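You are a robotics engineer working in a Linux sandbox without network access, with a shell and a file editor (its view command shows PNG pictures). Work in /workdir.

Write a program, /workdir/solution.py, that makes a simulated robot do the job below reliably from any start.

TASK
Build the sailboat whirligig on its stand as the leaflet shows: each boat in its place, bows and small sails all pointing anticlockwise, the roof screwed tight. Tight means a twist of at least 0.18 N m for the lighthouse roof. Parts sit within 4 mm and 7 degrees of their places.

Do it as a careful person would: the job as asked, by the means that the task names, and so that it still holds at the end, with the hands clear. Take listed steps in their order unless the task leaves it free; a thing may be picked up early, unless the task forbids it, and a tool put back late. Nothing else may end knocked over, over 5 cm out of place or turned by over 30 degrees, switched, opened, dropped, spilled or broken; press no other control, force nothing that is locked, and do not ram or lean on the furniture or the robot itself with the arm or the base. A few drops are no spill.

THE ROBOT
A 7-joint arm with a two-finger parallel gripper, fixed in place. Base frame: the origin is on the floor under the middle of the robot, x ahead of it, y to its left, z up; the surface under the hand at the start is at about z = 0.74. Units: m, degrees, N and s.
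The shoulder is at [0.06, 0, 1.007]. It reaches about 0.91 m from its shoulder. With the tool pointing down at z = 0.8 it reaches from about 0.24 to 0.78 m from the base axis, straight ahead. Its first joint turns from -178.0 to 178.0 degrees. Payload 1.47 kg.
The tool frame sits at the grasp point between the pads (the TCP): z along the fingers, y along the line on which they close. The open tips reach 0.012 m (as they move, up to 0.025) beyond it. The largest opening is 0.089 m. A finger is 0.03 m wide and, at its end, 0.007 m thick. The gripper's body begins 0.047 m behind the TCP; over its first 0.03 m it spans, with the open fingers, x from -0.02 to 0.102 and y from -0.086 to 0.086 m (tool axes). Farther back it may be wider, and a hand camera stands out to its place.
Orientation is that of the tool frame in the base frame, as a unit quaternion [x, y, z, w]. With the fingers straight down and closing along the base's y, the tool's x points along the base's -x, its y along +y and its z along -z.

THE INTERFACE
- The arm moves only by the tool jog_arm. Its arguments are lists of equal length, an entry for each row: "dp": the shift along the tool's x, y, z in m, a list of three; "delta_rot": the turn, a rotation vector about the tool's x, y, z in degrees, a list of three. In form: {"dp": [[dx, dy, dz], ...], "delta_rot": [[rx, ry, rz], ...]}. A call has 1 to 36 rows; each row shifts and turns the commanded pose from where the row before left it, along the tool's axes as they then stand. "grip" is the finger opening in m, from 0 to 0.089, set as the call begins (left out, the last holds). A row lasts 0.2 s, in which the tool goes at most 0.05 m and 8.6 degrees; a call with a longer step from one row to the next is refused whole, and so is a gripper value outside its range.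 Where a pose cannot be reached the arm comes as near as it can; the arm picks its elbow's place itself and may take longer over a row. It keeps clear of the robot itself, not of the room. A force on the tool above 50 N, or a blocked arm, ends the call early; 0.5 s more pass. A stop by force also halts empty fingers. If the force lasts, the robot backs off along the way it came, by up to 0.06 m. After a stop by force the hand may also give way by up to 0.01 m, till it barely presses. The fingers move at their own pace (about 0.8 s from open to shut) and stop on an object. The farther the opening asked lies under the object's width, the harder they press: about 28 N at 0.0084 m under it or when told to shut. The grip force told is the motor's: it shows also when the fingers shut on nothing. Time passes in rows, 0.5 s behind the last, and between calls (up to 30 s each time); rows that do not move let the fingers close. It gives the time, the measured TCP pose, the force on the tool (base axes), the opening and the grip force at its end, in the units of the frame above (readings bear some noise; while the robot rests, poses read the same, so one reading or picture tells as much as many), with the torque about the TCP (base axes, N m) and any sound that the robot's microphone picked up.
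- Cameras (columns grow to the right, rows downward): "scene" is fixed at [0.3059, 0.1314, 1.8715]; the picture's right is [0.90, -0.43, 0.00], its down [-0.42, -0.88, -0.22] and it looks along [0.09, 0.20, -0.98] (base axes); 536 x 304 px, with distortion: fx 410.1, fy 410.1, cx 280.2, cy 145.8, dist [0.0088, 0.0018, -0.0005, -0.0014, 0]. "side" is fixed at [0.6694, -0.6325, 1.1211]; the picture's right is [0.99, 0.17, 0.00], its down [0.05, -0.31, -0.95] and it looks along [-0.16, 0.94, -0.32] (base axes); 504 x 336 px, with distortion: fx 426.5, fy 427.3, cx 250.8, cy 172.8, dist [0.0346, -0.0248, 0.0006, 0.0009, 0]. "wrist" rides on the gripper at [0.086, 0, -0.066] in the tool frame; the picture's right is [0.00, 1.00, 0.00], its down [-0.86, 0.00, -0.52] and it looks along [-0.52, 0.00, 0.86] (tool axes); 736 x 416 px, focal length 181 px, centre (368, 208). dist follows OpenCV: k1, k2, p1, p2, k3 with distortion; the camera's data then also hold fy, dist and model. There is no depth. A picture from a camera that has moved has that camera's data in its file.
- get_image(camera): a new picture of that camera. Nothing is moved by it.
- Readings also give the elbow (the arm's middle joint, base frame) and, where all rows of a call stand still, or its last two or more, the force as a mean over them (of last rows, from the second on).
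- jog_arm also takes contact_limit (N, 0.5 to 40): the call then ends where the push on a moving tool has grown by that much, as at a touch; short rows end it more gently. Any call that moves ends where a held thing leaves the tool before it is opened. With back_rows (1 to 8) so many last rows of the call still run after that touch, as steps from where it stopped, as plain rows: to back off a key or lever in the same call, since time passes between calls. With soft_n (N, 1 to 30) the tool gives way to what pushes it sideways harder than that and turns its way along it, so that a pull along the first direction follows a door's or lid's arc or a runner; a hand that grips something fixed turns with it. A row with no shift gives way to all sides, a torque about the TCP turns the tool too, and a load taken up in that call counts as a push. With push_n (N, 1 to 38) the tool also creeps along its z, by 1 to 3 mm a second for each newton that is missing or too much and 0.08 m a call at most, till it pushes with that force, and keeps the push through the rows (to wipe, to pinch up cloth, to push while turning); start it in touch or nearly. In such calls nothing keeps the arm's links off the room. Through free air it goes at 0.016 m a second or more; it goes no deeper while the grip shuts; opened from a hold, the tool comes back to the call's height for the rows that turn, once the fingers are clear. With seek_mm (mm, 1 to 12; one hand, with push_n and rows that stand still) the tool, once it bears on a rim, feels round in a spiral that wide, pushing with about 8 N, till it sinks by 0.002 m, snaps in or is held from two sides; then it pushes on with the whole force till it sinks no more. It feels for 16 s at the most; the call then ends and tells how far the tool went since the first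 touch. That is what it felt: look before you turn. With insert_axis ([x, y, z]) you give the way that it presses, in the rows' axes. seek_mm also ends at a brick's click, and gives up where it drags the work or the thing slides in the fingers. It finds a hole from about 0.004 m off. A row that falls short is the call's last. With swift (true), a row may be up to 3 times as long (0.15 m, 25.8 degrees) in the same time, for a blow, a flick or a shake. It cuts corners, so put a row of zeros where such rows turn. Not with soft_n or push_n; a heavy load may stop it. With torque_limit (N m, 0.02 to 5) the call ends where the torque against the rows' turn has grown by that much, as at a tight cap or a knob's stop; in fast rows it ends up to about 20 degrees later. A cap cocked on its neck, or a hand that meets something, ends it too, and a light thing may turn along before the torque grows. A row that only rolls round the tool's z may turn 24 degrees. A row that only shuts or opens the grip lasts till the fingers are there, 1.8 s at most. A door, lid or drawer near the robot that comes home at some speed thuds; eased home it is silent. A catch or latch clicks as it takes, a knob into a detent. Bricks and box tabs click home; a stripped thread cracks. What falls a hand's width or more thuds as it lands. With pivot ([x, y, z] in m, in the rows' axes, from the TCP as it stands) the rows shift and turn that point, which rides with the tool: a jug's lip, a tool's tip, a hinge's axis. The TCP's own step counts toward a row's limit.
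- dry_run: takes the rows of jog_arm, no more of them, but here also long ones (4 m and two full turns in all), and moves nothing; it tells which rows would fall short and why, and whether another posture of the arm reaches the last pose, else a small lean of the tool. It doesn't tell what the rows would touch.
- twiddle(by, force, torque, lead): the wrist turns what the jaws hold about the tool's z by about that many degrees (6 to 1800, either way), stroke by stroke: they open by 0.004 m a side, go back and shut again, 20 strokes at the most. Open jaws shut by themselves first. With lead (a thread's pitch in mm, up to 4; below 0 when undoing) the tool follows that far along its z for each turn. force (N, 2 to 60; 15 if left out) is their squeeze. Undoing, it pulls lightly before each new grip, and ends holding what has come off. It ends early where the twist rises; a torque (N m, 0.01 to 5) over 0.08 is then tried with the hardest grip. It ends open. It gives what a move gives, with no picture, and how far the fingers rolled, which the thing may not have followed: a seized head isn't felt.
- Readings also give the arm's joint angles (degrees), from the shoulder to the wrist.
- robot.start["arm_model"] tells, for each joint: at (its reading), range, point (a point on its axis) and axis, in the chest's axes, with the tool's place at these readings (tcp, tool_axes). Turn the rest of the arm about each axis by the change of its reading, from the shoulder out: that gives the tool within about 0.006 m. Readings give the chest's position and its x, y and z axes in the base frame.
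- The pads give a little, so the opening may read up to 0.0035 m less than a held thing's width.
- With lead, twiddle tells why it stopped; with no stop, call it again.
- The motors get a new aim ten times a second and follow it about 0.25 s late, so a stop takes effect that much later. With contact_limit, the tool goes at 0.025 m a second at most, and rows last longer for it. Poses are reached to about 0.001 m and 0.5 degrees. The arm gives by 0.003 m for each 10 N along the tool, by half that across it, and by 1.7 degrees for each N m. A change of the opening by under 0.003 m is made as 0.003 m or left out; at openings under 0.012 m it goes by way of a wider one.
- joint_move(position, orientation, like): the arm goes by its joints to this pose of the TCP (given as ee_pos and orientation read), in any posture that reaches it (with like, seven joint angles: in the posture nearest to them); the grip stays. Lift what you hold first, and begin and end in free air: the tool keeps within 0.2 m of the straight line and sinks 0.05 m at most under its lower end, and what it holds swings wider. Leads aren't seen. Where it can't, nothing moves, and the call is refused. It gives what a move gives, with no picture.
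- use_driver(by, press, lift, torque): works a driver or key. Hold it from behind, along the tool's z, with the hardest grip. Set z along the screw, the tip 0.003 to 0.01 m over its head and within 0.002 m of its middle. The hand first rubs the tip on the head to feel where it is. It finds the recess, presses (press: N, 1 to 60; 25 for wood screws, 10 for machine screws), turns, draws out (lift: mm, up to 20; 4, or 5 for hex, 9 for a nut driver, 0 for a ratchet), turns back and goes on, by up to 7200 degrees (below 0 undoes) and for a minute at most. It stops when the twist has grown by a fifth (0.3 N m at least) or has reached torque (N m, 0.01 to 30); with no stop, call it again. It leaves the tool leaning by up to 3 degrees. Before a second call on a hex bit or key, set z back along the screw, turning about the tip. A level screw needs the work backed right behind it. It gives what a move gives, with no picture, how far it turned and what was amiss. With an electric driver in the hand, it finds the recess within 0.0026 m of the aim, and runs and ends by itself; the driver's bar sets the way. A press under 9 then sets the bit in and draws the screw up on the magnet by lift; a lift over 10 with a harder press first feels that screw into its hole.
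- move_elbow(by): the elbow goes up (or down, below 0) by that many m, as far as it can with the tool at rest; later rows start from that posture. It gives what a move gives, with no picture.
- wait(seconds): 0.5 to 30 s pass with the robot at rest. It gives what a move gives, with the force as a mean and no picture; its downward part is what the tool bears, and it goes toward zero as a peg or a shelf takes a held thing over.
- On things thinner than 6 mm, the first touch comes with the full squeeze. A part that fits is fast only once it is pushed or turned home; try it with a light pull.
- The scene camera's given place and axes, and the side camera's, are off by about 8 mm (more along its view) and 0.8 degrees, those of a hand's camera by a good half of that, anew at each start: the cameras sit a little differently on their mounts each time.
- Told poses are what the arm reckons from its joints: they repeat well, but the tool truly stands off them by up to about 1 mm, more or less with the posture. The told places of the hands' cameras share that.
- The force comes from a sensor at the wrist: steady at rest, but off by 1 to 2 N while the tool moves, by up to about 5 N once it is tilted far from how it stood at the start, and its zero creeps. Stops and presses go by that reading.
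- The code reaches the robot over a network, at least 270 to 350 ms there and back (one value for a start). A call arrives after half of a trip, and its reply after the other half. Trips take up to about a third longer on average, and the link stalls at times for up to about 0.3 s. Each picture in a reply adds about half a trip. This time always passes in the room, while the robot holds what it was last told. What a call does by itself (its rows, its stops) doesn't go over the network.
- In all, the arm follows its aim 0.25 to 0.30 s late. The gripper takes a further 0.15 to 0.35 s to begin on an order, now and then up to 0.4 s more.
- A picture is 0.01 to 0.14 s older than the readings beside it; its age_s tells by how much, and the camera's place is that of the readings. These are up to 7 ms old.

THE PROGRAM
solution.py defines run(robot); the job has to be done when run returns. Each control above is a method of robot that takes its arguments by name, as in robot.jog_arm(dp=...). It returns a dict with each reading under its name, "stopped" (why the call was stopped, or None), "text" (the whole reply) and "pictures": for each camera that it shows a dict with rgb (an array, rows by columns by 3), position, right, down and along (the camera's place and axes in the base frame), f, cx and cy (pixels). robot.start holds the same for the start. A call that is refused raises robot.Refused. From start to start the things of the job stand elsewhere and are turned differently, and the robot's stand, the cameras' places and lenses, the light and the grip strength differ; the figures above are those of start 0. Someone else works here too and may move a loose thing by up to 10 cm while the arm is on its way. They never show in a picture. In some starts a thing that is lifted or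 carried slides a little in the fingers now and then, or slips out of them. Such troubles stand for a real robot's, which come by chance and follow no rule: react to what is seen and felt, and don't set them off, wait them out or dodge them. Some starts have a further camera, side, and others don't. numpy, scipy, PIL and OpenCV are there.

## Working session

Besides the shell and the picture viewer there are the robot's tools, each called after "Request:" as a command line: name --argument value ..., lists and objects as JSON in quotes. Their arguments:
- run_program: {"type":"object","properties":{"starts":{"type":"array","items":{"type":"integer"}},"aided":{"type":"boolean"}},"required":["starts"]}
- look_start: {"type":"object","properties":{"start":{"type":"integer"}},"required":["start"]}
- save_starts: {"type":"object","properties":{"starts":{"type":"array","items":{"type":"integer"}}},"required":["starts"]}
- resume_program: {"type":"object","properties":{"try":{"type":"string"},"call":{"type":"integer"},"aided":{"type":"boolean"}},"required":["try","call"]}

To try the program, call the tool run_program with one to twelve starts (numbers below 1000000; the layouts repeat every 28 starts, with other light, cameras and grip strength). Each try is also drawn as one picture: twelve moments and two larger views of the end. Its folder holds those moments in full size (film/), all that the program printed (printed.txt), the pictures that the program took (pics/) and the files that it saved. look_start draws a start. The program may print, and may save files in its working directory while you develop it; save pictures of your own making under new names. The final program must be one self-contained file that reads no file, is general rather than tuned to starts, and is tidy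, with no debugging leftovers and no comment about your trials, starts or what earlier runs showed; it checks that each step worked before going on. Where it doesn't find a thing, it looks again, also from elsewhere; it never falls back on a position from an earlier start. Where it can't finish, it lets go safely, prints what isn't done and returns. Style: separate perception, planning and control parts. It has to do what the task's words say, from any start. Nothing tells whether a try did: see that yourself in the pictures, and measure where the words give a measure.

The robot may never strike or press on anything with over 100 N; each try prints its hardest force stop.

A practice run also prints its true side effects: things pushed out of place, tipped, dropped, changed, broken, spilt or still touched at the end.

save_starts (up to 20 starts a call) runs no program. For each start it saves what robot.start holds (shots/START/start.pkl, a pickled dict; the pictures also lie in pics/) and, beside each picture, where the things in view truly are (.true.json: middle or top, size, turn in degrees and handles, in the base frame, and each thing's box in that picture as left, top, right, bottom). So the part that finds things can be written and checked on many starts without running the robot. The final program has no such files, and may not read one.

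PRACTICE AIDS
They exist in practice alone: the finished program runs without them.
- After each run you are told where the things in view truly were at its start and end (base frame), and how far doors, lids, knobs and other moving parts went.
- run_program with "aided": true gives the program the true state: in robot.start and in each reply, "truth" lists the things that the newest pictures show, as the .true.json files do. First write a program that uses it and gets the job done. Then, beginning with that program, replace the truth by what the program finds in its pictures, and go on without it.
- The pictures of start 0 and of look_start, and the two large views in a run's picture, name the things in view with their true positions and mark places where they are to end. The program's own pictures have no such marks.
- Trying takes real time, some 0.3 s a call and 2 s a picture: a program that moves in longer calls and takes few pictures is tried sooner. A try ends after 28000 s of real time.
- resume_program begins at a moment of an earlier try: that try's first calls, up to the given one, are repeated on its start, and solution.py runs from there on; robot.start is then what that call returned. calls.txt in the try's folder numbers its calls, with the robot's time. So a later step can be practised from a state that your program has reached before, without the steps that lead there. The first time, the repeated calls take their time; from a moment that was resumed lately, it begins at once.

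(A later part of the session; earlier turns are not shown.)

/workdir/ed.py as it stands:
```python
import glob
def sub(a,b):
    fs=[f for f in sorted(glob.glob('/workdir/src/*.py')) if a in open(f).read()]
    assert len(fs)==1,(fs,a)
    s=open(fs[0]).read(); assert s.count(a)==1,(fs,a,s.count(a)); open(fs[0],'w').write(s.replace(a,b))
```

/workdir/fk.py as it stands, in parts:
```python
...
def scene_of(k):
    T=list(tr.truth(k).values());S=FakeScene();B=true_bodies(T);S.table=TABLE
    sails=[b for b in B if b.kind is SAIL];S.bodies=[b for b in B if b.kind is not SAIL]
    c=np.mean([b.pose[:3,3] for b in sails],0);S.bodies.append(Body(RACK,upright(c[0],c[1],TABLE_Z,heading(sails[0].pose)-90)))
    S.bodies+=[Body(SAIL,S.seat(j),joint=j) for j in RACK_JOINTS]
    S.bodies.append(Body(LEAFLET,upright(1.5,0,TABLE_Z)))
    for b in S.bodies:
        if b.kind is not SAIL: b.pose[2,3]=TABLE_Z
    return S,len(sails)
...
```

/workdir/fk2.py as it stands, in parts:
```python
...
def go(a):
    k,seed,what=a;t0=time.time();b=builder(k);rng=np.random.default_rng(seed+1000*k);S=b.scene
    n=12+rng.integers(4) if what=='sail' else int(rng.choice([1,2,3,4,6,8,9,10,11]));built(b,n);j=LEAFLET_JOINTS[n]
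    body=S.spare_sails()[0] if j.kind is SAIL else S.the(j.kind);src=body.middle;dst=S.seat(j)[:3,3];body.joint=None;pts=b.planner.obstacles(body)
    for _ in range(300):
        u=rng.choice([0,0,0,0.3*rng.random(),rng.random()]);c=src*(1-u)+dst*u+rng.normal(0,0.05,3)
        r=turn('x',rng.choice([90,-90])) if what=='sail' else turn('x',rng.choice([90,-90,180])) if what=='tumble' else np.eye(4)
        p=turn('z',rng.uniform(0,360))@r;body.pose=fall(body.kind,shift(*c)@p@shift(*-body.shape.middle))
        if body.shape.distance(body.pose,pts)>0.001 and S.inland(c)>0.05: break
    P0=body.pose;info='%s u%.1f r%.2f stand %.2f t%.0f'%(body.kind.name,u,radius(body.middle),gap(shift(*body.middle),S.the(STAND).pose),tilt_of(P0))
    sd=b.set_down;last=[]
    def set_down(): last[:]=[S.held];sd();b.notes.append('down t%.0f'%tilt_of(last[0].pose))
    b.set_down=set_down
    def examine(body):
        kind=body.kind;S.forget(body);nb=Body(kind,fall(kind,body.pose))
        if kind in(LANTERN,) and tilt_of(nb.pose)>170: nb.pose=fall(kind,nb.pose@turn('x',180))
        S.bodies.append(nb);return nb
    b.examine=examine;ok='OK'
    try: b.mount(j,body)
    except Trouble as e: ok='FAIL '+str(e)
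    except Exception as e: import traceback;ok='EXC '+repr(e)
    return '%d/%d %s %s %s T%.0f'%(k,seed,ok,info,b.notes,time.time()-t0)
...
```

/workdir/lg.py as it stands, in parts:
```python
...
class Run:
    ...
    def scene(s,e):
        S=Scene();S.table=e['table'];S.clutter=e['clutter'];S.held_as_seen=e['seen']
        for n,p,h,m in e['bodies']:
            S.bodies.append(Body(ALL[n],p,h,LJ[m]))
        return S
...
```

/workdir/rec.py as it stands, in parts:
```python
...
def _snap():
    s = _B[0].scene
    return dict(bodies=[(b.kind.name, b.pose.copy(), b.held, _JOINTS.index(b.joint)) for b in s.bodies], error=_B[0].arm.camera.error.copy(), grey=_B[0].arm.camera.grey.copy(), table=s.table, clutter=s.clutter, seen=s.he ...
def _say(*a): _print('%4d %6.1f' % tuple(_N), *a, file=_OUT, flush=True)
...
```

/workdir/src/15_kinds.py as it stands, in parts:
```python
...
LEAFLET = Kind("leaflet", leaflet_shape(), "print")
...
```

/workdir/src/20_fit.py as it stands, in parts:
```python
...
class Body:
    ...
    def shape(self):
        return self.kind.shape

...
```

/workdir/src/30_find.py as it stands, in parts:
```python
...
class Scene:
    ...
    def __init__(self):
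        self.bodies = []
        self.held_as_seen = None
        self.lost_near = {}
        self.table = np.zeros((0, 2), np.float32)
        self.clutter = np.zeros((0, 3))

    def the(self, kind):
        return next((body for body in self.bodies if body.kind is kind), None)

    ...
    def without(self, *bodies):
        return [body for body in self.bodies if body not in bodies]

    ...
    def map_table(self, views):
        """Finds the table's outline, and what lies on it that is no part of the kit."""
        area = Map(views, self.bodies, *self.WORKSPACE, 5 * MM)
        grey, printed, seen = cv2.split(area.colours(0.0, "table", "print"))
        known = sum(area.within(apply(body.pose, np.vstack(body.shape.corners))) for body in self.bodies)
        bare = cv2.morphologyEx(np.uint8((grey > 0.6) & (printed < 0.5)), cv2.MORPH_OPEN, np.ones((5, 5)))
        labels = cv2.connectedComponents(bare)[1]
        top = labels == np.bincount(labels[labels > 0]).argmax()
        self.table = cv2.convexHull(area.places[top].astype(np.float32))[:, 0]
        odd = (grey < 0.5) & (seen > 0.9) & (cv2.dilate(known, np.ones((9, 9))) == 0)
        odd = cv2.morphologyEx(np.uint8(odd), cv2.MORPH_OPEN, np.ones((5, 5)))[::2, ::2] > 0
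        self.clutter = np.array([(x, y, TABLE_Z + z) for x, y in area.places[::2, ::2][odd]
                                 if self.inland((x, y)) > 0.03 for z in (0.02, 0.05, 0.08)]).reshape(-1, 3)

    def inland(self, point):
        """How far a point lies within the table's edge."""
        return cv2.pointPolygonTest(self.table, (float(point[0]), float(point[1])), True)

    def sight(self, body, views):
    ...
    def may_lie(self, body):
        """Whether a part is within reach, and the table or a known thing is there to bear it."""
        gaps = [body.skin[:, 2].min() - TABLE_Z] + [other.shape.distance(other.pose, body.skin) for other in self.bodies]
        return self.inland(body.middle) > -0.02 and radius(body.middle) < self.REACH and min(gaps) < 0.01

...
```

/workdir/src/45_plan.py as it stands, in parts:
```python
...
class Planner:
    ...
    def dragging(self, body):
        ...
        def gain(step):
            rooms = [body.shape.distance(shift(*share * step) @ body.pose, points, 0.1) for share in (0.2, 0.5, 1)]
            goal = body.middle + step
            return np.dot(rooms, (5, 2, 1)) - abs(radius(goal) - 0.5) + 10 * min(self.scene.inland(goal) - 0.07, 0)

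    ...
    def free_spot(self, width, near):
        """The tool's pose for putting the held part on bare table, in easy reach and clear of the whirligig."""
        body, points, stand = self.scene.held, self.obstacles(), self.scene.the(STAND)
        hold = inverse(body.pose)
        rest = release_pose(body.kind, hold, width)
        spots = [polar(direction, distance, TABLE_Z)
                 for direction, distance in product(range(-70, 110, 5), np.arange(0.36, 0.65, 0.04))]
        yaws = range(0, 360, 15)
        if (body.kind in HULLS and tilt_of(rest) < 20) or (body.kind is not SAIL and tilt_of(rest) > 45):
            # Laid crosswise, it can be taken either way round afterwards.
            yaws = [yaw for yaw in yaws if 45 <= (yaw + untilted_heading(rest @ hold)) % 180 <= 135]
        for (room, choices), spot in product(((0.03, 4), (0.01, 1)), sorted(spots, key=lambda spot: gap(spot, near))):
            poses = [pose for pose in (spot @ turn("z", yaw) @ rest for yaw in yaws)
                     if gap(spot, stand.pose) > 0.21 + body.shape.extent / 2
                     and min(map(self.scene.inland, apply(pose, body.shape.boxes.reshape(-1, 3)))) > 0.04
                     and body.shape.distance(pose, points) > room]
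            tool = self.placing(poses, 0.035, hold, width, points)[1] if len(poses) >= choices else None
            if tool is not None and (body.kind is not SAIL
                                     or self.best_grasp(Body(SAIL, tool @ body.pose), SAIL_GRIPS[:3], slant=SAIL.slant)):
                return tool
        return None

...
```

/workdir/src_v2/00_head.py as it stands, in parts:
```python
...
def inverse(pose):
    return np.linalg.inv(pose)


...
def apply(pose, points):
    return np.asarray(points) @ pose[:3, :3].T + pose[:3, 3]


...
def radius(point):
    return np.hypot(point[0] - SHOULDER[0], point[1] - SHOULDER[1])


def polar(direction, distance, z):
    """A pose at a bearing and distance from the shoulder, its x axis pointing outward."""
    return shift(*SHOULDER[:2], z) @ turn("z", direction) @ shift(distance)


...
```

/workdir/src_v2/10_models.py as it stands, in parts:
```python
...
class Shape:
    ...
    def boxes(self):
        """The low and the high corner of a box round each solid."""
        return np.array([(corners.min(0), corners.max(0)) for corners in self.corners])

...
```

View /workdir/v/a.png

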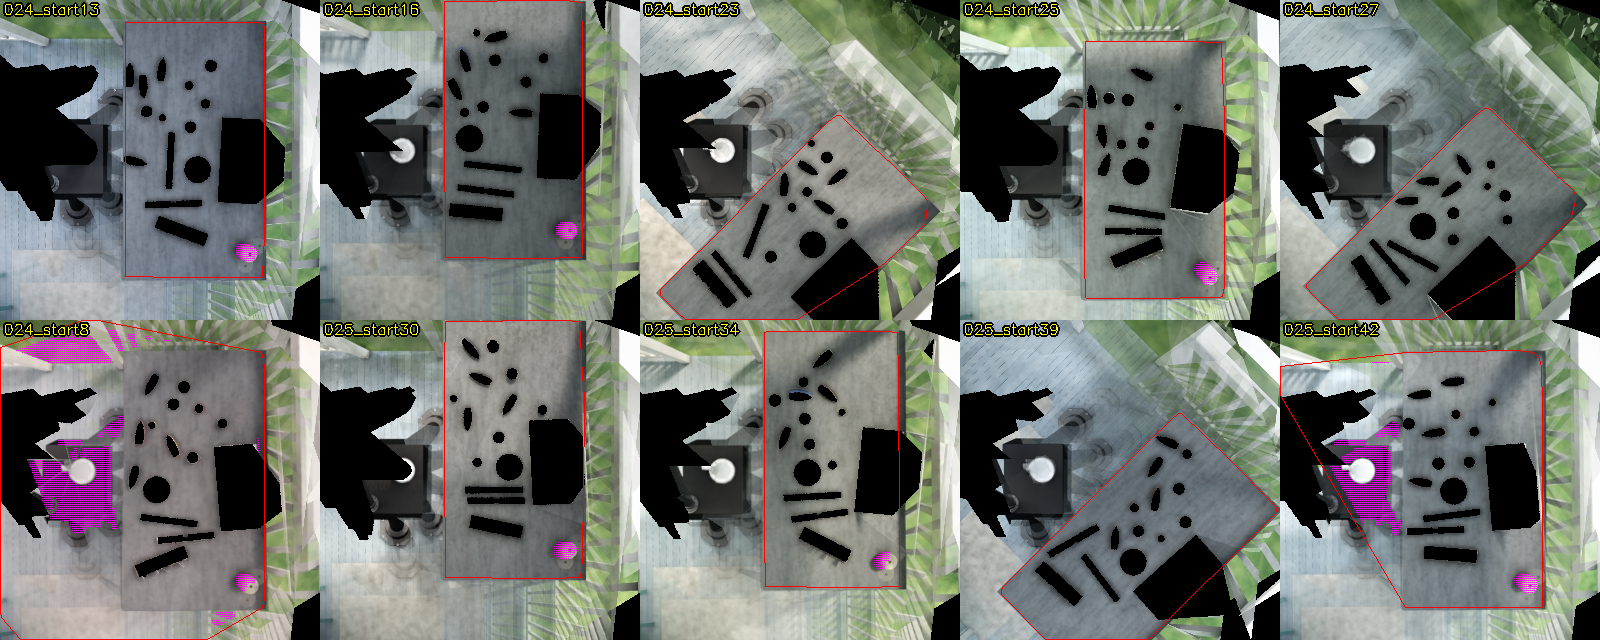

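```bash
cd /workdir && export OMP_NUM_THREADS=1 OPENBLAS_NUM_THREADS=1; python3 - <<'E'
from ed import sub
sub('''        self.table = np.zeros((0, 2), np.float32)
''','''        self.table = self.ground = np.zeros((0, 2), np.float32)
''')
sub('''        """Finds the table's outline, and what lies on it that is no part of the kit."""
''','''        """Finds the table's outline, and what lies on it that is no part of the kit.

        The floor may look like the table. So only the ground between the things found counts as safe.
        """
        footprints = np.vstack([body.skin for body in self.without(self.the(LEAFLET))])[:, :2]
        self.ground = cv2.convexHull(footprints.astype(np.float32))[:, 0]
''')
sub('''                                 if self.inland((x, y)) > 0.03 for z in (0.02, 0.05, 0.08)]).reshape(-1, 3)

    def inland(self, point):
        """How far a point lies within the table's edge."""
        return cv2.pointPolygonTest(self.table, (float(point[0]), float(point[1])), True)
''','''                                 if inland(self.table, (x, y)) > 0.03 and radius((x, y)) > 0.35
                                 for z in (0.02, 0.05, 0.08)]).reshape(-1, 3)
''')
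sub('''def polar(direction, distance, z):''','''def inland(outline, point):
    """How far a point lies within an outline, seen from above."""
    return cv2.pointPolygonTest(outline, (float(point[0]), float(point[1])), True)


def polar(direction, distance, z):''')
sub('''        return self.inland(body.middle) > -0.02 and''','''        return inland(self.table, body.middle) > -0.02 and''')
sub('''10 * min(self.scene.inland(goal) - 0.07, 0)''','''3 * min(inland(self.scene.ground, goal) - 0.04, 0)''')
sub('''min(map(self.scene.inland, apply(pose, body.shape.boxes.reshape(-1, 3)))) > 0.04''','''min(inland(self.scene.ground, point) for point in apply(pose, corners)) > room''')
sub('''        hold = inverse(body.pose)
        rest = release_pose''','''        hold, corners = inverse(body.pose), body.shape.boxes.reshape(-1, 3)
        rest = release_pose''')
E
sed -i 's/S.inland(c)/inland(S.table,c)/' fk2.py
sed -i 's/    S.bodies.append(Body(LEAFLET,upright(1.5,0,TABLE_Z)))/    S.ground=cv2.convexHull(np.vstack([b.skin for b in S.bodies])[:,:2].astype(np.float32))[:,0];S.bodies.append(Body(LEAFLET,upright(1.5,0,TABLE_Z)))/' fk.py
sed -i 's/table=s.table, /table=s.table, ground=s.ground, /' rec.py; sed -i "s/S.table=e\['table'\];/S.table=e['table'];S.ground=e.get('ground',e['table']);/" lg.py
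f(){ grep -v "hardest press\|move_elbow\|mounted\|sight stand\|joint_move None\|wait None\|sight rack" runs/$1/trace.txt | awk -v a=$2 -v b=$3 '$1>=a && $1<=b' | sed 's/array//g; s/  */ /g' | cut -c1-190; }; f 025_start30 385 560
```

```text
 400 1149.5 made out sail lead [0.39 0.345 0.745] 0.85 ('', ([0.37 , 0.348, 0.743]), 90) true ([0.371, 0.348, 0.742], 90)
 403 1177.8 closely sail [ 0.1 -0.2 0. ] [0. 0. 0.5] 0.84
 403 1177.8 sight sail True [-0.1 0.6 0. ] [ 0. 0. -0.1] 0.83 0.29
 406 1183.5 closely sail [-0.5 -1.1 0. ] [ 0. 0. -1.] 0.72
 406 1183.5 sight sail True [-0.3 0.3 0. ] [ 0. 0. -0.1] 0.64 0.18
 408 1186.2 seize sail True off [0.5 0.7 0.5] [ 0.2 -0.1 0.1] bias [-2.2 1.4 -1.8] [-0.8 -2.5 -0. ] w 0.0048 tilt 0 [ 18 6 17 132 -3 42 -65]
 411 1193.5 true held wooden sail [-1.7 0.3 -0.9] 0
 411 1193.5 closely orange hull [0.3 0.7 0. ] [-0. -0. -0.1] 0.89
 411 1193.5 held True [-1.1 0.6 0. ] [0. 0. 0.] free [-0.1 -0.5 -0.4] [ 0.2 -0.3 -0. ] 0.70 [ 0 -7 0 127 0 59 -47]
 413 1200.9 down taps 1 [-0.1] F [0.5, -0.1, 0.5]
 413 1200.9 let go [ 0.3 0.6 -0.1] [ 0. -0.2 -0.1] F [0.5, -0.1, 0.5]
 427 1240.0 made out sail lead [0.37 0.348 0.743] 0.85 ('', ([0.37 , 0.348, 0.743]), 90) true ([0.371, 0.348, 0.742], 90)
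 432 1279.1 sight sail True [ 0.3 -0.3 0. ] [0. 0. 0.] 0.90 0.88
 435 1284.5 sight sail True [-0.3 0.1 0. ] [-0. -0. 0.1] 0.87 0.89
 437 1287.0 seize sail False off [-0.2 9.1 -0.4] [0.1 0.3 0.1] bias [-0.5 -0.7 3.3] [ 0.1 -2. 0. ] w 0.0072 tilt 42 [ 58 12 8 146 -93 37 146]
 442 1301.3 true held wooden sail [6.3 9.4 4.6] 8
 442 1301.3 closely rack [-0. 0. 0.] [ 0. 0. -0.] 0.91
 442 1301.3 held False [-0.3 -0.2 0. ] [0. 0. 0.] free [-0.6 0. -0.6] [ 0.2 0.2 -0. ] 0.17 [ 24 38 2 74 10 116 14]
 442 1301.3 Trouble: the sail isn't seen between the fingers.
 453 1324.7 true held wooden sail [6.4 7.3 4.3] 7
 453 1324.7 closely rack [ 0.2 -0.4 0. ] [ 0. 0. -0.2] 0.94
 453 1324.7 held False [-2.2 0.5 4.5] [ 0. -3.5 0. ] free [ 0. 0.2 -0.2] [-0.7 0.4 -0. ] 0.19 [ 25 38 0 74 10 116 13]
 465 1352.7 let go [0.2 0. 5. ] [-0.5 0.3 0. ] F [-0.2, -0.2, 1.2]
 467 1355.9 set down
 500 1445.2 sight sail False [0. 0. 0.] [0. 0. 0.] 0.18 0.20
 500 1445.2 Trouble: the sail isn't where it was.
 536 1567.3 made out sail lead [0.385 0.14 0.745] 0.83 ('', ([0.37 , 0.132, 0.743]), 90) true ([0.37, 0.132, 0.742], 90)
 545 1625.8 made out sail lead [0.37 0.132 0.743] 0.84 ('', ([0.37 , 0.132, 0.743]), 90) true ([0.37, 0.132, 0.742], 90)
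 548 1665.5 sight sail True [0.6 0.1 0. ] [-0. -0. -0.1] 0.89 0.89
 551 1671.1 sight sail True [0.2 0.9 0. ] [-0. 0. 0.9] 0.75 0.39
 553 1673.6 seize sail True off [ 0.2 -0.5 -0.2] [ 0.5 -0.1 -0.9] bias [-0.4 0.5 -1.6] [-0.8 -0.6 0. ] w 0.0112 tilt 28 [ 148 -20 -121 160 33 -23 -42]
 554 1676.0 Trouble: the jaws didn't shut well on the sail.
```

```bash
cd /workdir && wc -l src/*.py && cat build.py && cat src/00_head.py src/10_models.py src/15_kinds.py
```

```text
   124 src/00_head.py
   251 src/10_models.py
   100 src/15_kinds.py
   237 src/20_fit.py
   495 src/30_find.py
    67 src/40_kin.py
   341 src/45_plan.py
   135 src/50_arm.py
   413 src/60_job.py
  2163 total
import sys,glob
parts=sorted(glob.glob('/workdir/src/*.py'))
extra=sys.argv[1:]
open('/workdir/solution.py','w').write(''.join(open(f).read() for f in parts+extra))
"""Builds the sailboat whirligig.

The file has five parts: geometry, models of the kit and of the hand, perception,
planning, control, and at the end the job itself. Lengths are in metres, angles in
degrees, and poses are 4 x 4 matrices in the robot's base frame unless noted.
"""
from collections import Counter
from contextlib import suppress
from dataclasses import dataclass
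from functools import cached_property, lru_cache
from itertools import islice, product
from operator import itemgetter

import cv2
import numpy as np
from scipy.optimize import linear_sum_assignment
from scipy.spatial import ConvexHull
from scipy.spatial.distance import cdist
from scipy.spatial.transform import Rotation

MM = 0.001
TABLE_Z = 0.74
SHOULDER = np.array([0.06, 0.0, 1.007])
UP = np.array([0.0, 0.0, 1.0])


class Trouble(Exception):
    """A step did not work; the message says what was seen or felt."""


# ======================================================================================
# Geometry
# ======================================================================================

def make_pose(rotation, position):
    pose = np.eye(4)
    pose[:3, :3], pose[:3, 3] = rotation, position
    return pose


def shift(x=0.0, y=0.0, z=0.0):
    return make_pose(np.eye(3), (x, y, z))


def turn(axis, degrees):
    i, j = {"x": (1, 2), "y": (2, 0), "z": (0, 1)}[axis]
    cos, sin = np.cos(np.radians(degrees)), np.sin(np.radians(degrees))
    pose = np.eye(4)
    pose[i, i], pose[i, j], pose[j, i], pose[j, j] = cos, -sin, sin, cos
    return pose


def twist(vector):
    """The pose for a rotation vector (radians) followed by a shift."""
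    return make_pose(Rotation.from_rotvec(vector[:3]).as_matrix(), vector[3:])


def inverse(pose):
    return np.linalg.inv(pose)


def about(point, motion):
    """A motion carried out about a point instead of the origin."""
    return shift(*point) @ motion @ shift(*-np.asarray(point))


def apply(pose, points):
    return np.asarray(points) @ pose[:3, :3].T + pose[:3, 3]


def unit(vectors):
    return vectors / np.maximum(np.linalg.norm(vectors, axis=-1, keepdims=True), 1e-12)


def wrap(degrees):
    return (degrees + 180.0) % 360.0 - 180.0


def heading(pose):
    return np.degrees(np.arctan2(pose[1, 0], pose[0, 0]))


def tilt_of(pose):
    return np.degrees(np.arccos(np.clip(pose[2, 2], -1.0, 1.0)))


def rotation_between(first, second):
    """The rotation vector (degrees, axes of first) that leads from first to second."""
    return Rotation.from_matrix(first[:3, :3].T @ second[:3, :3]).as_rotvec(degrees=True)


def has_moved(before, after, distance=6 * MM, angle=5):
    return (np.linalg.norm(before[:3, 3] - after[:3, 3]) > distance
            or np.linalg.norm(rotation_between(before, after)) > angle)


def gap(first, second):
    """Distance between the origins of two poses, seen from above."""
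    return np.linalg.norm(first[:2, 3] - second[:2, 3])


def bearing(point):
    return np.degrees(np.arctan2(point[1] - SHOULDER[1], point[0] - SHOULDER[0]))


def radius(point):
    return np.hypot(point[0] - SHOULDER[0], point[1] - SHOULDER[1])


def inland(outline, point):
    """How far a point lies within an outline, seen from above."""
    return cv2.pointPolygonTest(outline, (float(point[0]), float(point[1])), True)


def polar(direction, distance, z):
    """A pose at a bearing and distance from the shoulder, its x axis pointing outward."""
    return shift(*SHOULDER[:2], z) @ turn("z", direction) @ shift(distance)


def upright(x, y, z, yaw=0.0):
    return shift(x, y, z) @ turn("z", yaw)


FINGERS_DOWN = turn("x", 180)


# ======================================================================================
# Models of the kit and of the hand (dimensions in millimetres)
# ======================================================================================

class Shape:
    """A rigid thing: the edges a camera sees, convex solids, and points on its surface.

    underside is a shape with further edges, which count only for a camera that isn't well above.
    """

    def __init__(self, underside=None):
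        self.underside = underside
        self.points = np.zeros((0, 3))
        self.tangents = np.zeros((0, 3))
        self.weights = np.zeros(0)
        self.cones = []
        self.solids = []
        self.corners = []

    def _add(self, points, tangents, weight):
        self.points = np.vstack([self.points, points * MM])
        self.tangents = np.vstack([self.tangents, tangents])
        self.weights = np.append(self.weights, np.full(len(points), weight))

    def line(self, corners, weight=1.0, spacing=3.0):
        corners = np.array(corners, float)
        for start, end in zip(corners, corners[1:]):
            count = max(1, round(np.linalg.norm(end - start) / spacing))
            along = (np.arange(count)[:, None] + 1.0) / (count + 1)
            self._add(start + along * (end - start), np.tile(unit(end - start), (count, 1)), weight)
        return self

    def loop(self, outline, z, weight=1.0, spacing=3.0):
        return self.line([(x, y, z) for x, y in outline + outline[:1]], weight, spacing)

    def ring(self, r, z, x=0.0, weight=1.0):
        angle = np.linspace(0, 2 * np.pi, int(np.clip(2 * r, 16, 80)), endpoint=False)
        cos, sin, zero = np.cos(angle), np.sin(angle), 0 * angle
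        self._add(np.c_[x + r * cos, r * sin, z + zero], np.c_[-sin, cos, zero], weight)
        return self

    def solid(self, corners):
        corners = np.array(corners, float) * MM
        planes = np.unique(ConvexHull(corners).equations.round(7), axis=0)
        self.solids.append(planes)
        self.corners.append(corners)
        return self

    def prism(self, outline, bottom, top):
        return self.solid([(x, y, z) for x, y in outline for z in (bottom, top)])

    def cone(self, r0, z0, r1, z1, x=0.0, weight=1.0):
        """A truncated cone; its outline in a picture depends on where the camera is."""
        self.cones.append((np.array([x, 0, z0]) * MM, np.array([r0, r1, z1 - z0]) * MM, weight))
        angle = np.linspace(0, 2 * np.pi, 24 if r0 > 6 else 8, endpoint=False)
        return self.solid([(x + r * np.cos(a), r * np.sin(a), z)
                           for r, z in ((r0, z0), (r1, z1)) for a in angle])

    def join(self, other, pose):
        """Adds another shape, which stands upright at a pose."""
        self._add(apply(pose, other.points) / MM, other.tangents @ pose[:3, :3].T, other.weights)
        self.cones += [(apply(pose, foot), sizes, weight) for foot, sizes, weight in other.cones]
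        self.solids += [planes @ inverse(pose) for planes in other.solids]
        self.corners += [apply(pose, corners) for corners in other.corners]

    @cached_property
    def boxes(self):
        """The low and the high corner of a box round each solid."""
        return np.array([(corners.min(0), corners.max(0)) for corners in self.corners])

    @cached_property
    def middle(self):
        return (self.boxes[:, 0].min(0) + self.boxes[:, 1].max(0)) / 2

    @cached_property
    def extent(self):
        return np.linalg.norm(np.vstack(self.corners) - self.middle, axis=1).max()

    @cached_property
    def skin(self):
        """Points on the surface, some millimetres apart."""
        points, spacing = list(self.corners), max(5 * MM, self.extent / 20)
        for planes, (low, high) in zip(self.solids, self.boxes):
            counts = np.ceil((high - low) / spacing).astype(int) + 1
            grid = np.stack(np.meshgrid(*map(np.linspace, low, high, counts)), -1).reshape(-1, 3)
            depth = (grid @ planes[:, :3].T + planes[:, 3]).max(1)
            points.append(grid[(depth < 0.3 * MM) & (depth > -0.8 * spacing)])
        return np.vstack(points)

    def bottom(self, pose):
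        """The height of the shape's lowest point at a pose."""
        return apply(pose, np.vstack(self.corners))[:, 2].min()

    def distance(self, pose, points, far=0.04):
        """About how far the nearest of the points lies from the shape at a pose; far at most."""
        local = apply(inverse(pose), points)
        local = local[np.linalg.norm(local - self.middle, axis=1) < self.extent + far]
        return min((local @ planes[:, :3].T + planes[:, 3]).max(1).min(initial=far) for planes in self.solids)

    def edges_from(self, eye):
        """Edge points, their directions and weights, for a camera at eye (own frame)."""
        found = [(self.points, self.tangents, self.weights)]
        if self.underside and eye[2] < 0.04:
            found.append(self.underside.edges_from(eye))
        for foot, (r0, r1, height), weight in self.cones:
            x, y, z = eye - foot
            cosine = (r0 + (r1 - r0) * z / height) / max(np.hypot(x, y), 1e-6)
            if abs(cosine) > 0.97:
                continue
            count = int(np.clip(height / (3 * MM), 2, 24))
            along = (np.arange(count)[:, None] + 0.5) / count
            for side in (-1, 1):
                angle = np.arctan2(y, x) + side * np.arccos(cosine)
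                out = np.array([np.cos(angle), np.sin(angle), 0.0])
                low, high = foot + r0 * out, foot + r1 * out + height * UP
                found.append((low + along * (high - low), np.tile(unit(high - low), (count, 1)),
                              np.full(count, weight)))
        return [np.concatenate(column) for column in zip(*found)]

    def hides(self, points, eye, margin):
        """Which points (own frame) lie behind this shape, grown by margin, seen from eye."""
        hidden = np.zeros(len(points), bool)
        if np.all(np.linalg.norm(np.cross(unit(points - eye), self.middle - eye), axis=1)
                  > self.extent + margin):
            return hidden
        for planes in self.solids:
            outside = points @ planes[:, :3].T + planes[:, 3] - margin
            rate = (eye - points) @ planes[:, :3].T
            crossing = -outside / np.where(np.abs(rate) < 1e-12, 1e-12, rate)
            enter = np.where(rate < 0, crossing, 0.0).max(1)
            leave = np.where(rate >= 0, crossing, 1.0).min(1)
            hidden |= np.maximum(enter, 0.0) < np.minimum(leave, 1.0)
        return hidden


def rectangle(x0, x1, half_width):
    return [(x0, -half_width), (x1, -half_width), (x1, half_width), (x0, half_width)]


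def circle(r):
    return [(r * np.cos(a), r * np.sin(a)) for a in np.linspace(0, 2 * np.pi, 32, endpoint=False)]


HULL_OUTLINE = [(-45, -12.5), (-21, -18), (15, -18), (44, -12), (67.5, 0),
                (44, 12), (15, 18), (-21, 18), (-45, 12.5)]
SAIL_PANELS = [([(-11.7, 0), (11.7, 0), (11.7, 14), (-11.7, 14)], 2.5),    # tab
               ([(-16, 14), (16, 14), (16, 22), (-16, 22)], 2.5),          # shoulder
               ([(-3.5, 22), (3.5, 22), (3.5, 128), (-3.5, 128)], 2.5),    # mast
               ([(-60, 24), (-3.5, 22), (-3.5, 114.5)], 2.0),              # mainsail
               ([(3.5, 22), (36, 24), (3.5, 92.5)], 2.0),                  # small sail
               ([(-3.5, 116), (-3.5, 127), (-22.5, 121.5)], 1.5)]          # flag
SLOT_PLACES = (-105, -35, 35, 105)


def drilled_cone(foot, top, height):
    shape = Shape(Shape().ring(foot, 0, weight=0.7).ring(4.5, 0, weight=2)).cone(foot, 0, top, height)
    return shape.ring(top, height).ring(4.5, height, weight=2).ring(foot, 0, weight=0.3)


def roof_shape():
    shape = Shape(Shape().ring(20, 0, weight=0.7)).cone(20, 0, 20, 10).cone(20, 10, 3, 28).cone(5, 32, 2.5, 39)
    return shape.ring(20, 10).ring(20, 0, weight=0.3).ring(2.5, 39).ring(5, 32, weight=0.5)


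def stand_shape():
    shape = Shape().cone(65, 0, 65, 12, weight=0.3).cone(20, 12, 20, 40, weight=0.3)
    shape.cone(4, 40, 4, 186).ring(3, 188, weight=2)
    return shape.ring(65, 12, weight=0.5).ring(20, 40)


def arm_shape(notch_on_top):
    shape = Shape(Shape())
    bottom, top = (0, 9) if notch_on_top else (9, 18)
    for end in (-1, 1):
        shape.prism(rectangle(14.5 * end, 140 * end, 14), 0, 18)
        shape.underside.line([(14.5 * end, -14, 0), (140 * end, -14, 0), (140 * end, 14, 0),
                              (14.5 * end, 14, 0)], spacing=4)
        shape.underside.line([(-14.5, 14 * end, bottom), (14.5, 14 * end, bottom)])
        shape.line([(14.5 * end, -14, 18), (140 * end, -14, 18), (140 * end, 14, 18),
                    (14.5 * end, 14, 18)], spacing=4)
        shape.cone(4, 18, 4, 33, x=122 * end).ring(4, 33, x=122 * end)
        if notch_on_top:
            shape.line([(14.5 * end, -14, 18), (14.5 * end, 14, 18)], weight=0.5)
        shape.line([(-14.5, 14 * end, top), (14.5, 14 * end, top)])
    return shape.prism(rectangle(-14.5, 14.5, 14), bottom, top).ring(4.5, top, weight=2)


def hull_shape():
    underside = Shape().loop(rectangle(-14.5, 14.5, 18), 0)     # the groove, the keel line and the white stripe
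    for z in (0, 5, 10):
        underside.loop(HULL_OUTLINE, z, weight=0.6)
    shape = Shape(underside).prism(HULL_OUTLINE, 0, 24).loop(HULL_OUTLINE, 24, weight=0.6)
    return shape.ring(5, 24, weight=2).loop(rectangle(13.8, 38.2, 3.2), 24, weight=2, spacing=2)


def sail_shape():
    shape = Shape()
    for outline, half_thickness in SAIL_PANELS:
        shape.solid([(x, y, z) for x, z in outline for y in (-half_thickness, half_thickness)])
        for y in (-half_thickness, half_thickness):
            shape.line([(x, y, z) for x, z in outline + outline[:1]], spacing=4)
        for x, z in outline:
            shape.line([(x, -half_thickness, z), (x, half_thickness, z)], spacing=1.2)
    return shape


def rack_shape():
    shape = Shape().prism(rectangle(-130, 130, 30), 0, 20).loop(rectangle(-130, 130, 30), 20, spacing=5)
    for x in SLOT_PLACES:
        shape.loop(rectangle(x - 3.1, x + 3.1, 12.2), 20, weight=0.5)
    return shape


def leaflet_shape():
    face = [(0, -210, 2), (0, 210, 2), (150, 210, 265), (150, -210, 265)]
    shape = Shape().solid(face + [(x, y, 0) for x in (0, 190) for y in (-210, 210)])
    return shape.line(face + face[:1], spacing=10)


def fingertip(opening):
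    """How far the tips reach beyond the TCP: the fingers ride on a linkage."""
    return -0.0299 + np.sqrt(0.055 ** 2 - (opening / 2 - 0.009) ** 2)


def hand_boxes(opening):
    """The hand as boxes (low and high corner, tool frame); the first two are the tips."""
    half, tip = opening / 2 / MM, fingertip(opening) / MM
    boxes = []
    for x, thick, z0, z1 in ((15, 7, tip - 17, tip), (16, 11, tip - 38, tip - 17),
                             (16, 19, tip - 52, tip - 38), (16, 36, tip - 70, tip - 52)):
        boxes += [((-x, half, z0), (x, half + thick, z1)), ((-x, -half - thick, z0), (x, -half, z1))]
    knuckle = min(half + 56, 87)
    boxes += [((-12, -knuckle, -100), (12, knuckle, tip - 62)),
              ((-28, -54, -75), (28, 54, -47)),
              ((-39, -54, -175), (39, 54, -75)),
              ((-63, -22, -120), (-30, 22, -78)),
              ((70, -18, -100), (108, 18, -58)),
              ((30, -8, -130), (80, 8, -85)),
              ((-50, -50, -290), (50, 50, -175))]
    return np.array(boxes) * MM


@lru_cache(maxsize=None)
def hand_shape(opening_mm):
    """The fingers and the palm, which hide things from the hand camera."""
    shape = Shape()
    for low, high in hand_boxes(opening_mm * MM)[:10]:
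        shape.solid(list(product(*zip(low / MM, high / MM))))
    return shape


@dataclass(frozen=True, eq=False)
class Grip:
    """A way to pinch a part: the jaws close along axis onto point, and their tips reach depth past it.

    A makeshift grip leaves the part's pose in the hand in doubt, and serves only to shift it.
    give is how much farther the jaws shut if the rear one along axis slips over something thin.
    """
    point: np.ndarray
    axis: np.ndarray
    width: float
    depth: float
    cost: float
    makeshift: bool
    give: float


@dataclass(frozen=True, eq=False)
class Kind:
    """A sort of thing.

    symmetry is the turn about its z axis that leaves it alike (0: any turn), slant is how far
    the hand may lean when it fits the part, and marks are spots of another colour (colour, point).
    """
    name: str
    shape: Shape
    colour: str
    symmetry: int = 360
    grips: tuple = ()
    slant: float = 0.0
    marks: tuple = ()


@dataclass(frozen=True, eq=False)
class Joint:
    """Where a part sits on the thing that bears it, and how far it slides down to get there."""
    kind: Kind
    base: Kind
    offset: np.ndarray
    depth: float


def pinch(x, z, width, depth, axis=(0, 1, 0), cost=0.0, makeshift=False, give=0):
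    return Grip(np.array([x, 0, z]) * MM, np.array(axis), width * MM, depth * MM, cost, makeshift, give * MM)


def askew(z, width, depth):
    """Grips with the hand leaning sideways, for a part that lies crosswise at the end of the reach."""
    return [pinch(0, z, width, depth, turn("x", roll)[:3, 1], abs(roll) / 3, True) for roll in (10, -10, 18, -18)]


def by_the_faces(x, height):
    """The grip on top and underside, for a part that lies on its side."""
    return pinch(x, height / 2, height, 6, UP, makeshift=True)


def round_part(name, shape, colour, *grips, slant=10):
    return Kind(name, shape, colour, 0, grips, slant)


def on_rod(kind, height, yaw=0):
    return Joint(kind, STAND, upright(0, 0, height * MM, yaw), (188 - height) * MM)


def on_peg(kind, arm, end):
    return Joint(kind, arm, turn("z", end) @ shift(122 * MM, 0, 13 * MM) @ turn("z", 90), 15 * MM)


ARM_GRIPS = (pinch(0, 9, 28, 7), *askew(9, 28, 7), by_the_faces(25, 18),
             pinch(35, 9, 28, 7, cost=3, makeshift=True), pinch(80, 9, 28, 7, cost=9, makeshift=True))
HULL_GRIPS = (pinch(0, 14, 36, 6), *askew(14, 36, 6), by_the_faces(0, 24))
SAIL_GRIPS = (pinch(0, 82, 5, 6), pinch(0, 94, 5, 6, cost=1),
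              pinch(-9.5, 121.5, 26, 8.5, (1, 0, 0), cost=6, give=19),
              pinch(0, -3, 23.4, 6, (1, 0, 0), cost=8, makeshift=True))

STAND = Kind("stand", stand_shape(), "black", 0)
RACK = Kind("rack", rack_shape(), "wood", 180)
LEAFLET = Kind("leaflet", leaflet_shape(), "print")
BRASS_DISC = round_part("brass disc", drilled_cone(28, 28, 8), "brass", pinch(0, 5, 56, 2))
TEAL_ARM = Kind("teal arm", arm_shape(True), "teal", 180, ARM_GRIPS, 10)
WHITE_ARM = Kind("white arm", arm_shape(False), "white", 180, ARM_GRIPS, 10)
WHITE_TOWER = round_part("white tower piece", drilled_cone(26, 22, 45), "white",
                         pinch(0, 34, 46.5, 6), by_the_faces(0, 45))
BLACK_TOWER = round_part("black tower piece", drilled_cone(22, 17, 35), "black",
                         pinch(0, 24, 39, 6), by_the_faces(0, 35))
GALLERY = round_part("gallery disc", drilled_cone(27, 27, 9), "sea green", pinch(0, 5, 54, 3))
LANTERN = round_part("lantern bead", drilled_cone(15, 15, 22), "yellow", pinch(0, 11, 30, 6), by_the_faces(0, 22))
ROOF = round_part("roof", roof_shape(), "red", pinch(0, 5, 40, 3), slant=0)
HULLS = [Kind(colour + " hull", hull_shape(), colour, 360, HULL_GRIPS, 35)
         for colour in ("red", "blue", "orange", "green")]
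SAIL = Kind("sail", sail_shape(), "canvas", 360, SAIL_GRIPS, 48, (("red", (-9 * MM, 0, 121.5 * MM)),))

RACK_JOINTS = [Joint(SAIL, RACK, shift(x * MM, 0, 6 * MM) @ turn("z", 90), 14 * MM) for x in SLOT_PLACES]
ROD_JOINTS = [on_rod(BRASS_DISC, 40), on_rod(TEAL_ARM, 48), on_rod(WHITE_ARM, 48, 90), on_rod(WHITE_TOWER, 66),
              on_rod(BLACK_TOWER, 111), on_rod(GALLERY, 146), on_rod(LANTERN, 155), on_rod(ROOF, 182)]
HULL_JOINTS = [on_peg(HULLS[0], TEAL_ARM, 0), on_peg(HULLS[1], WHITE_ARM, 0),
               on_peg(HULLS[2], TEAL_ARM, 180), on_peg(HULLS[3], WHITE_ARM, 180)]
SAIL_JOINTS = [Joint(SAIL, hull, shift(26 * MM, 0, 10 * MM), 14 * MM) for hull in HULLS]
LEAFLET_JOINTS = ROD_JOINTS + HULL_JOINTS + SAIL_JOINTS
```

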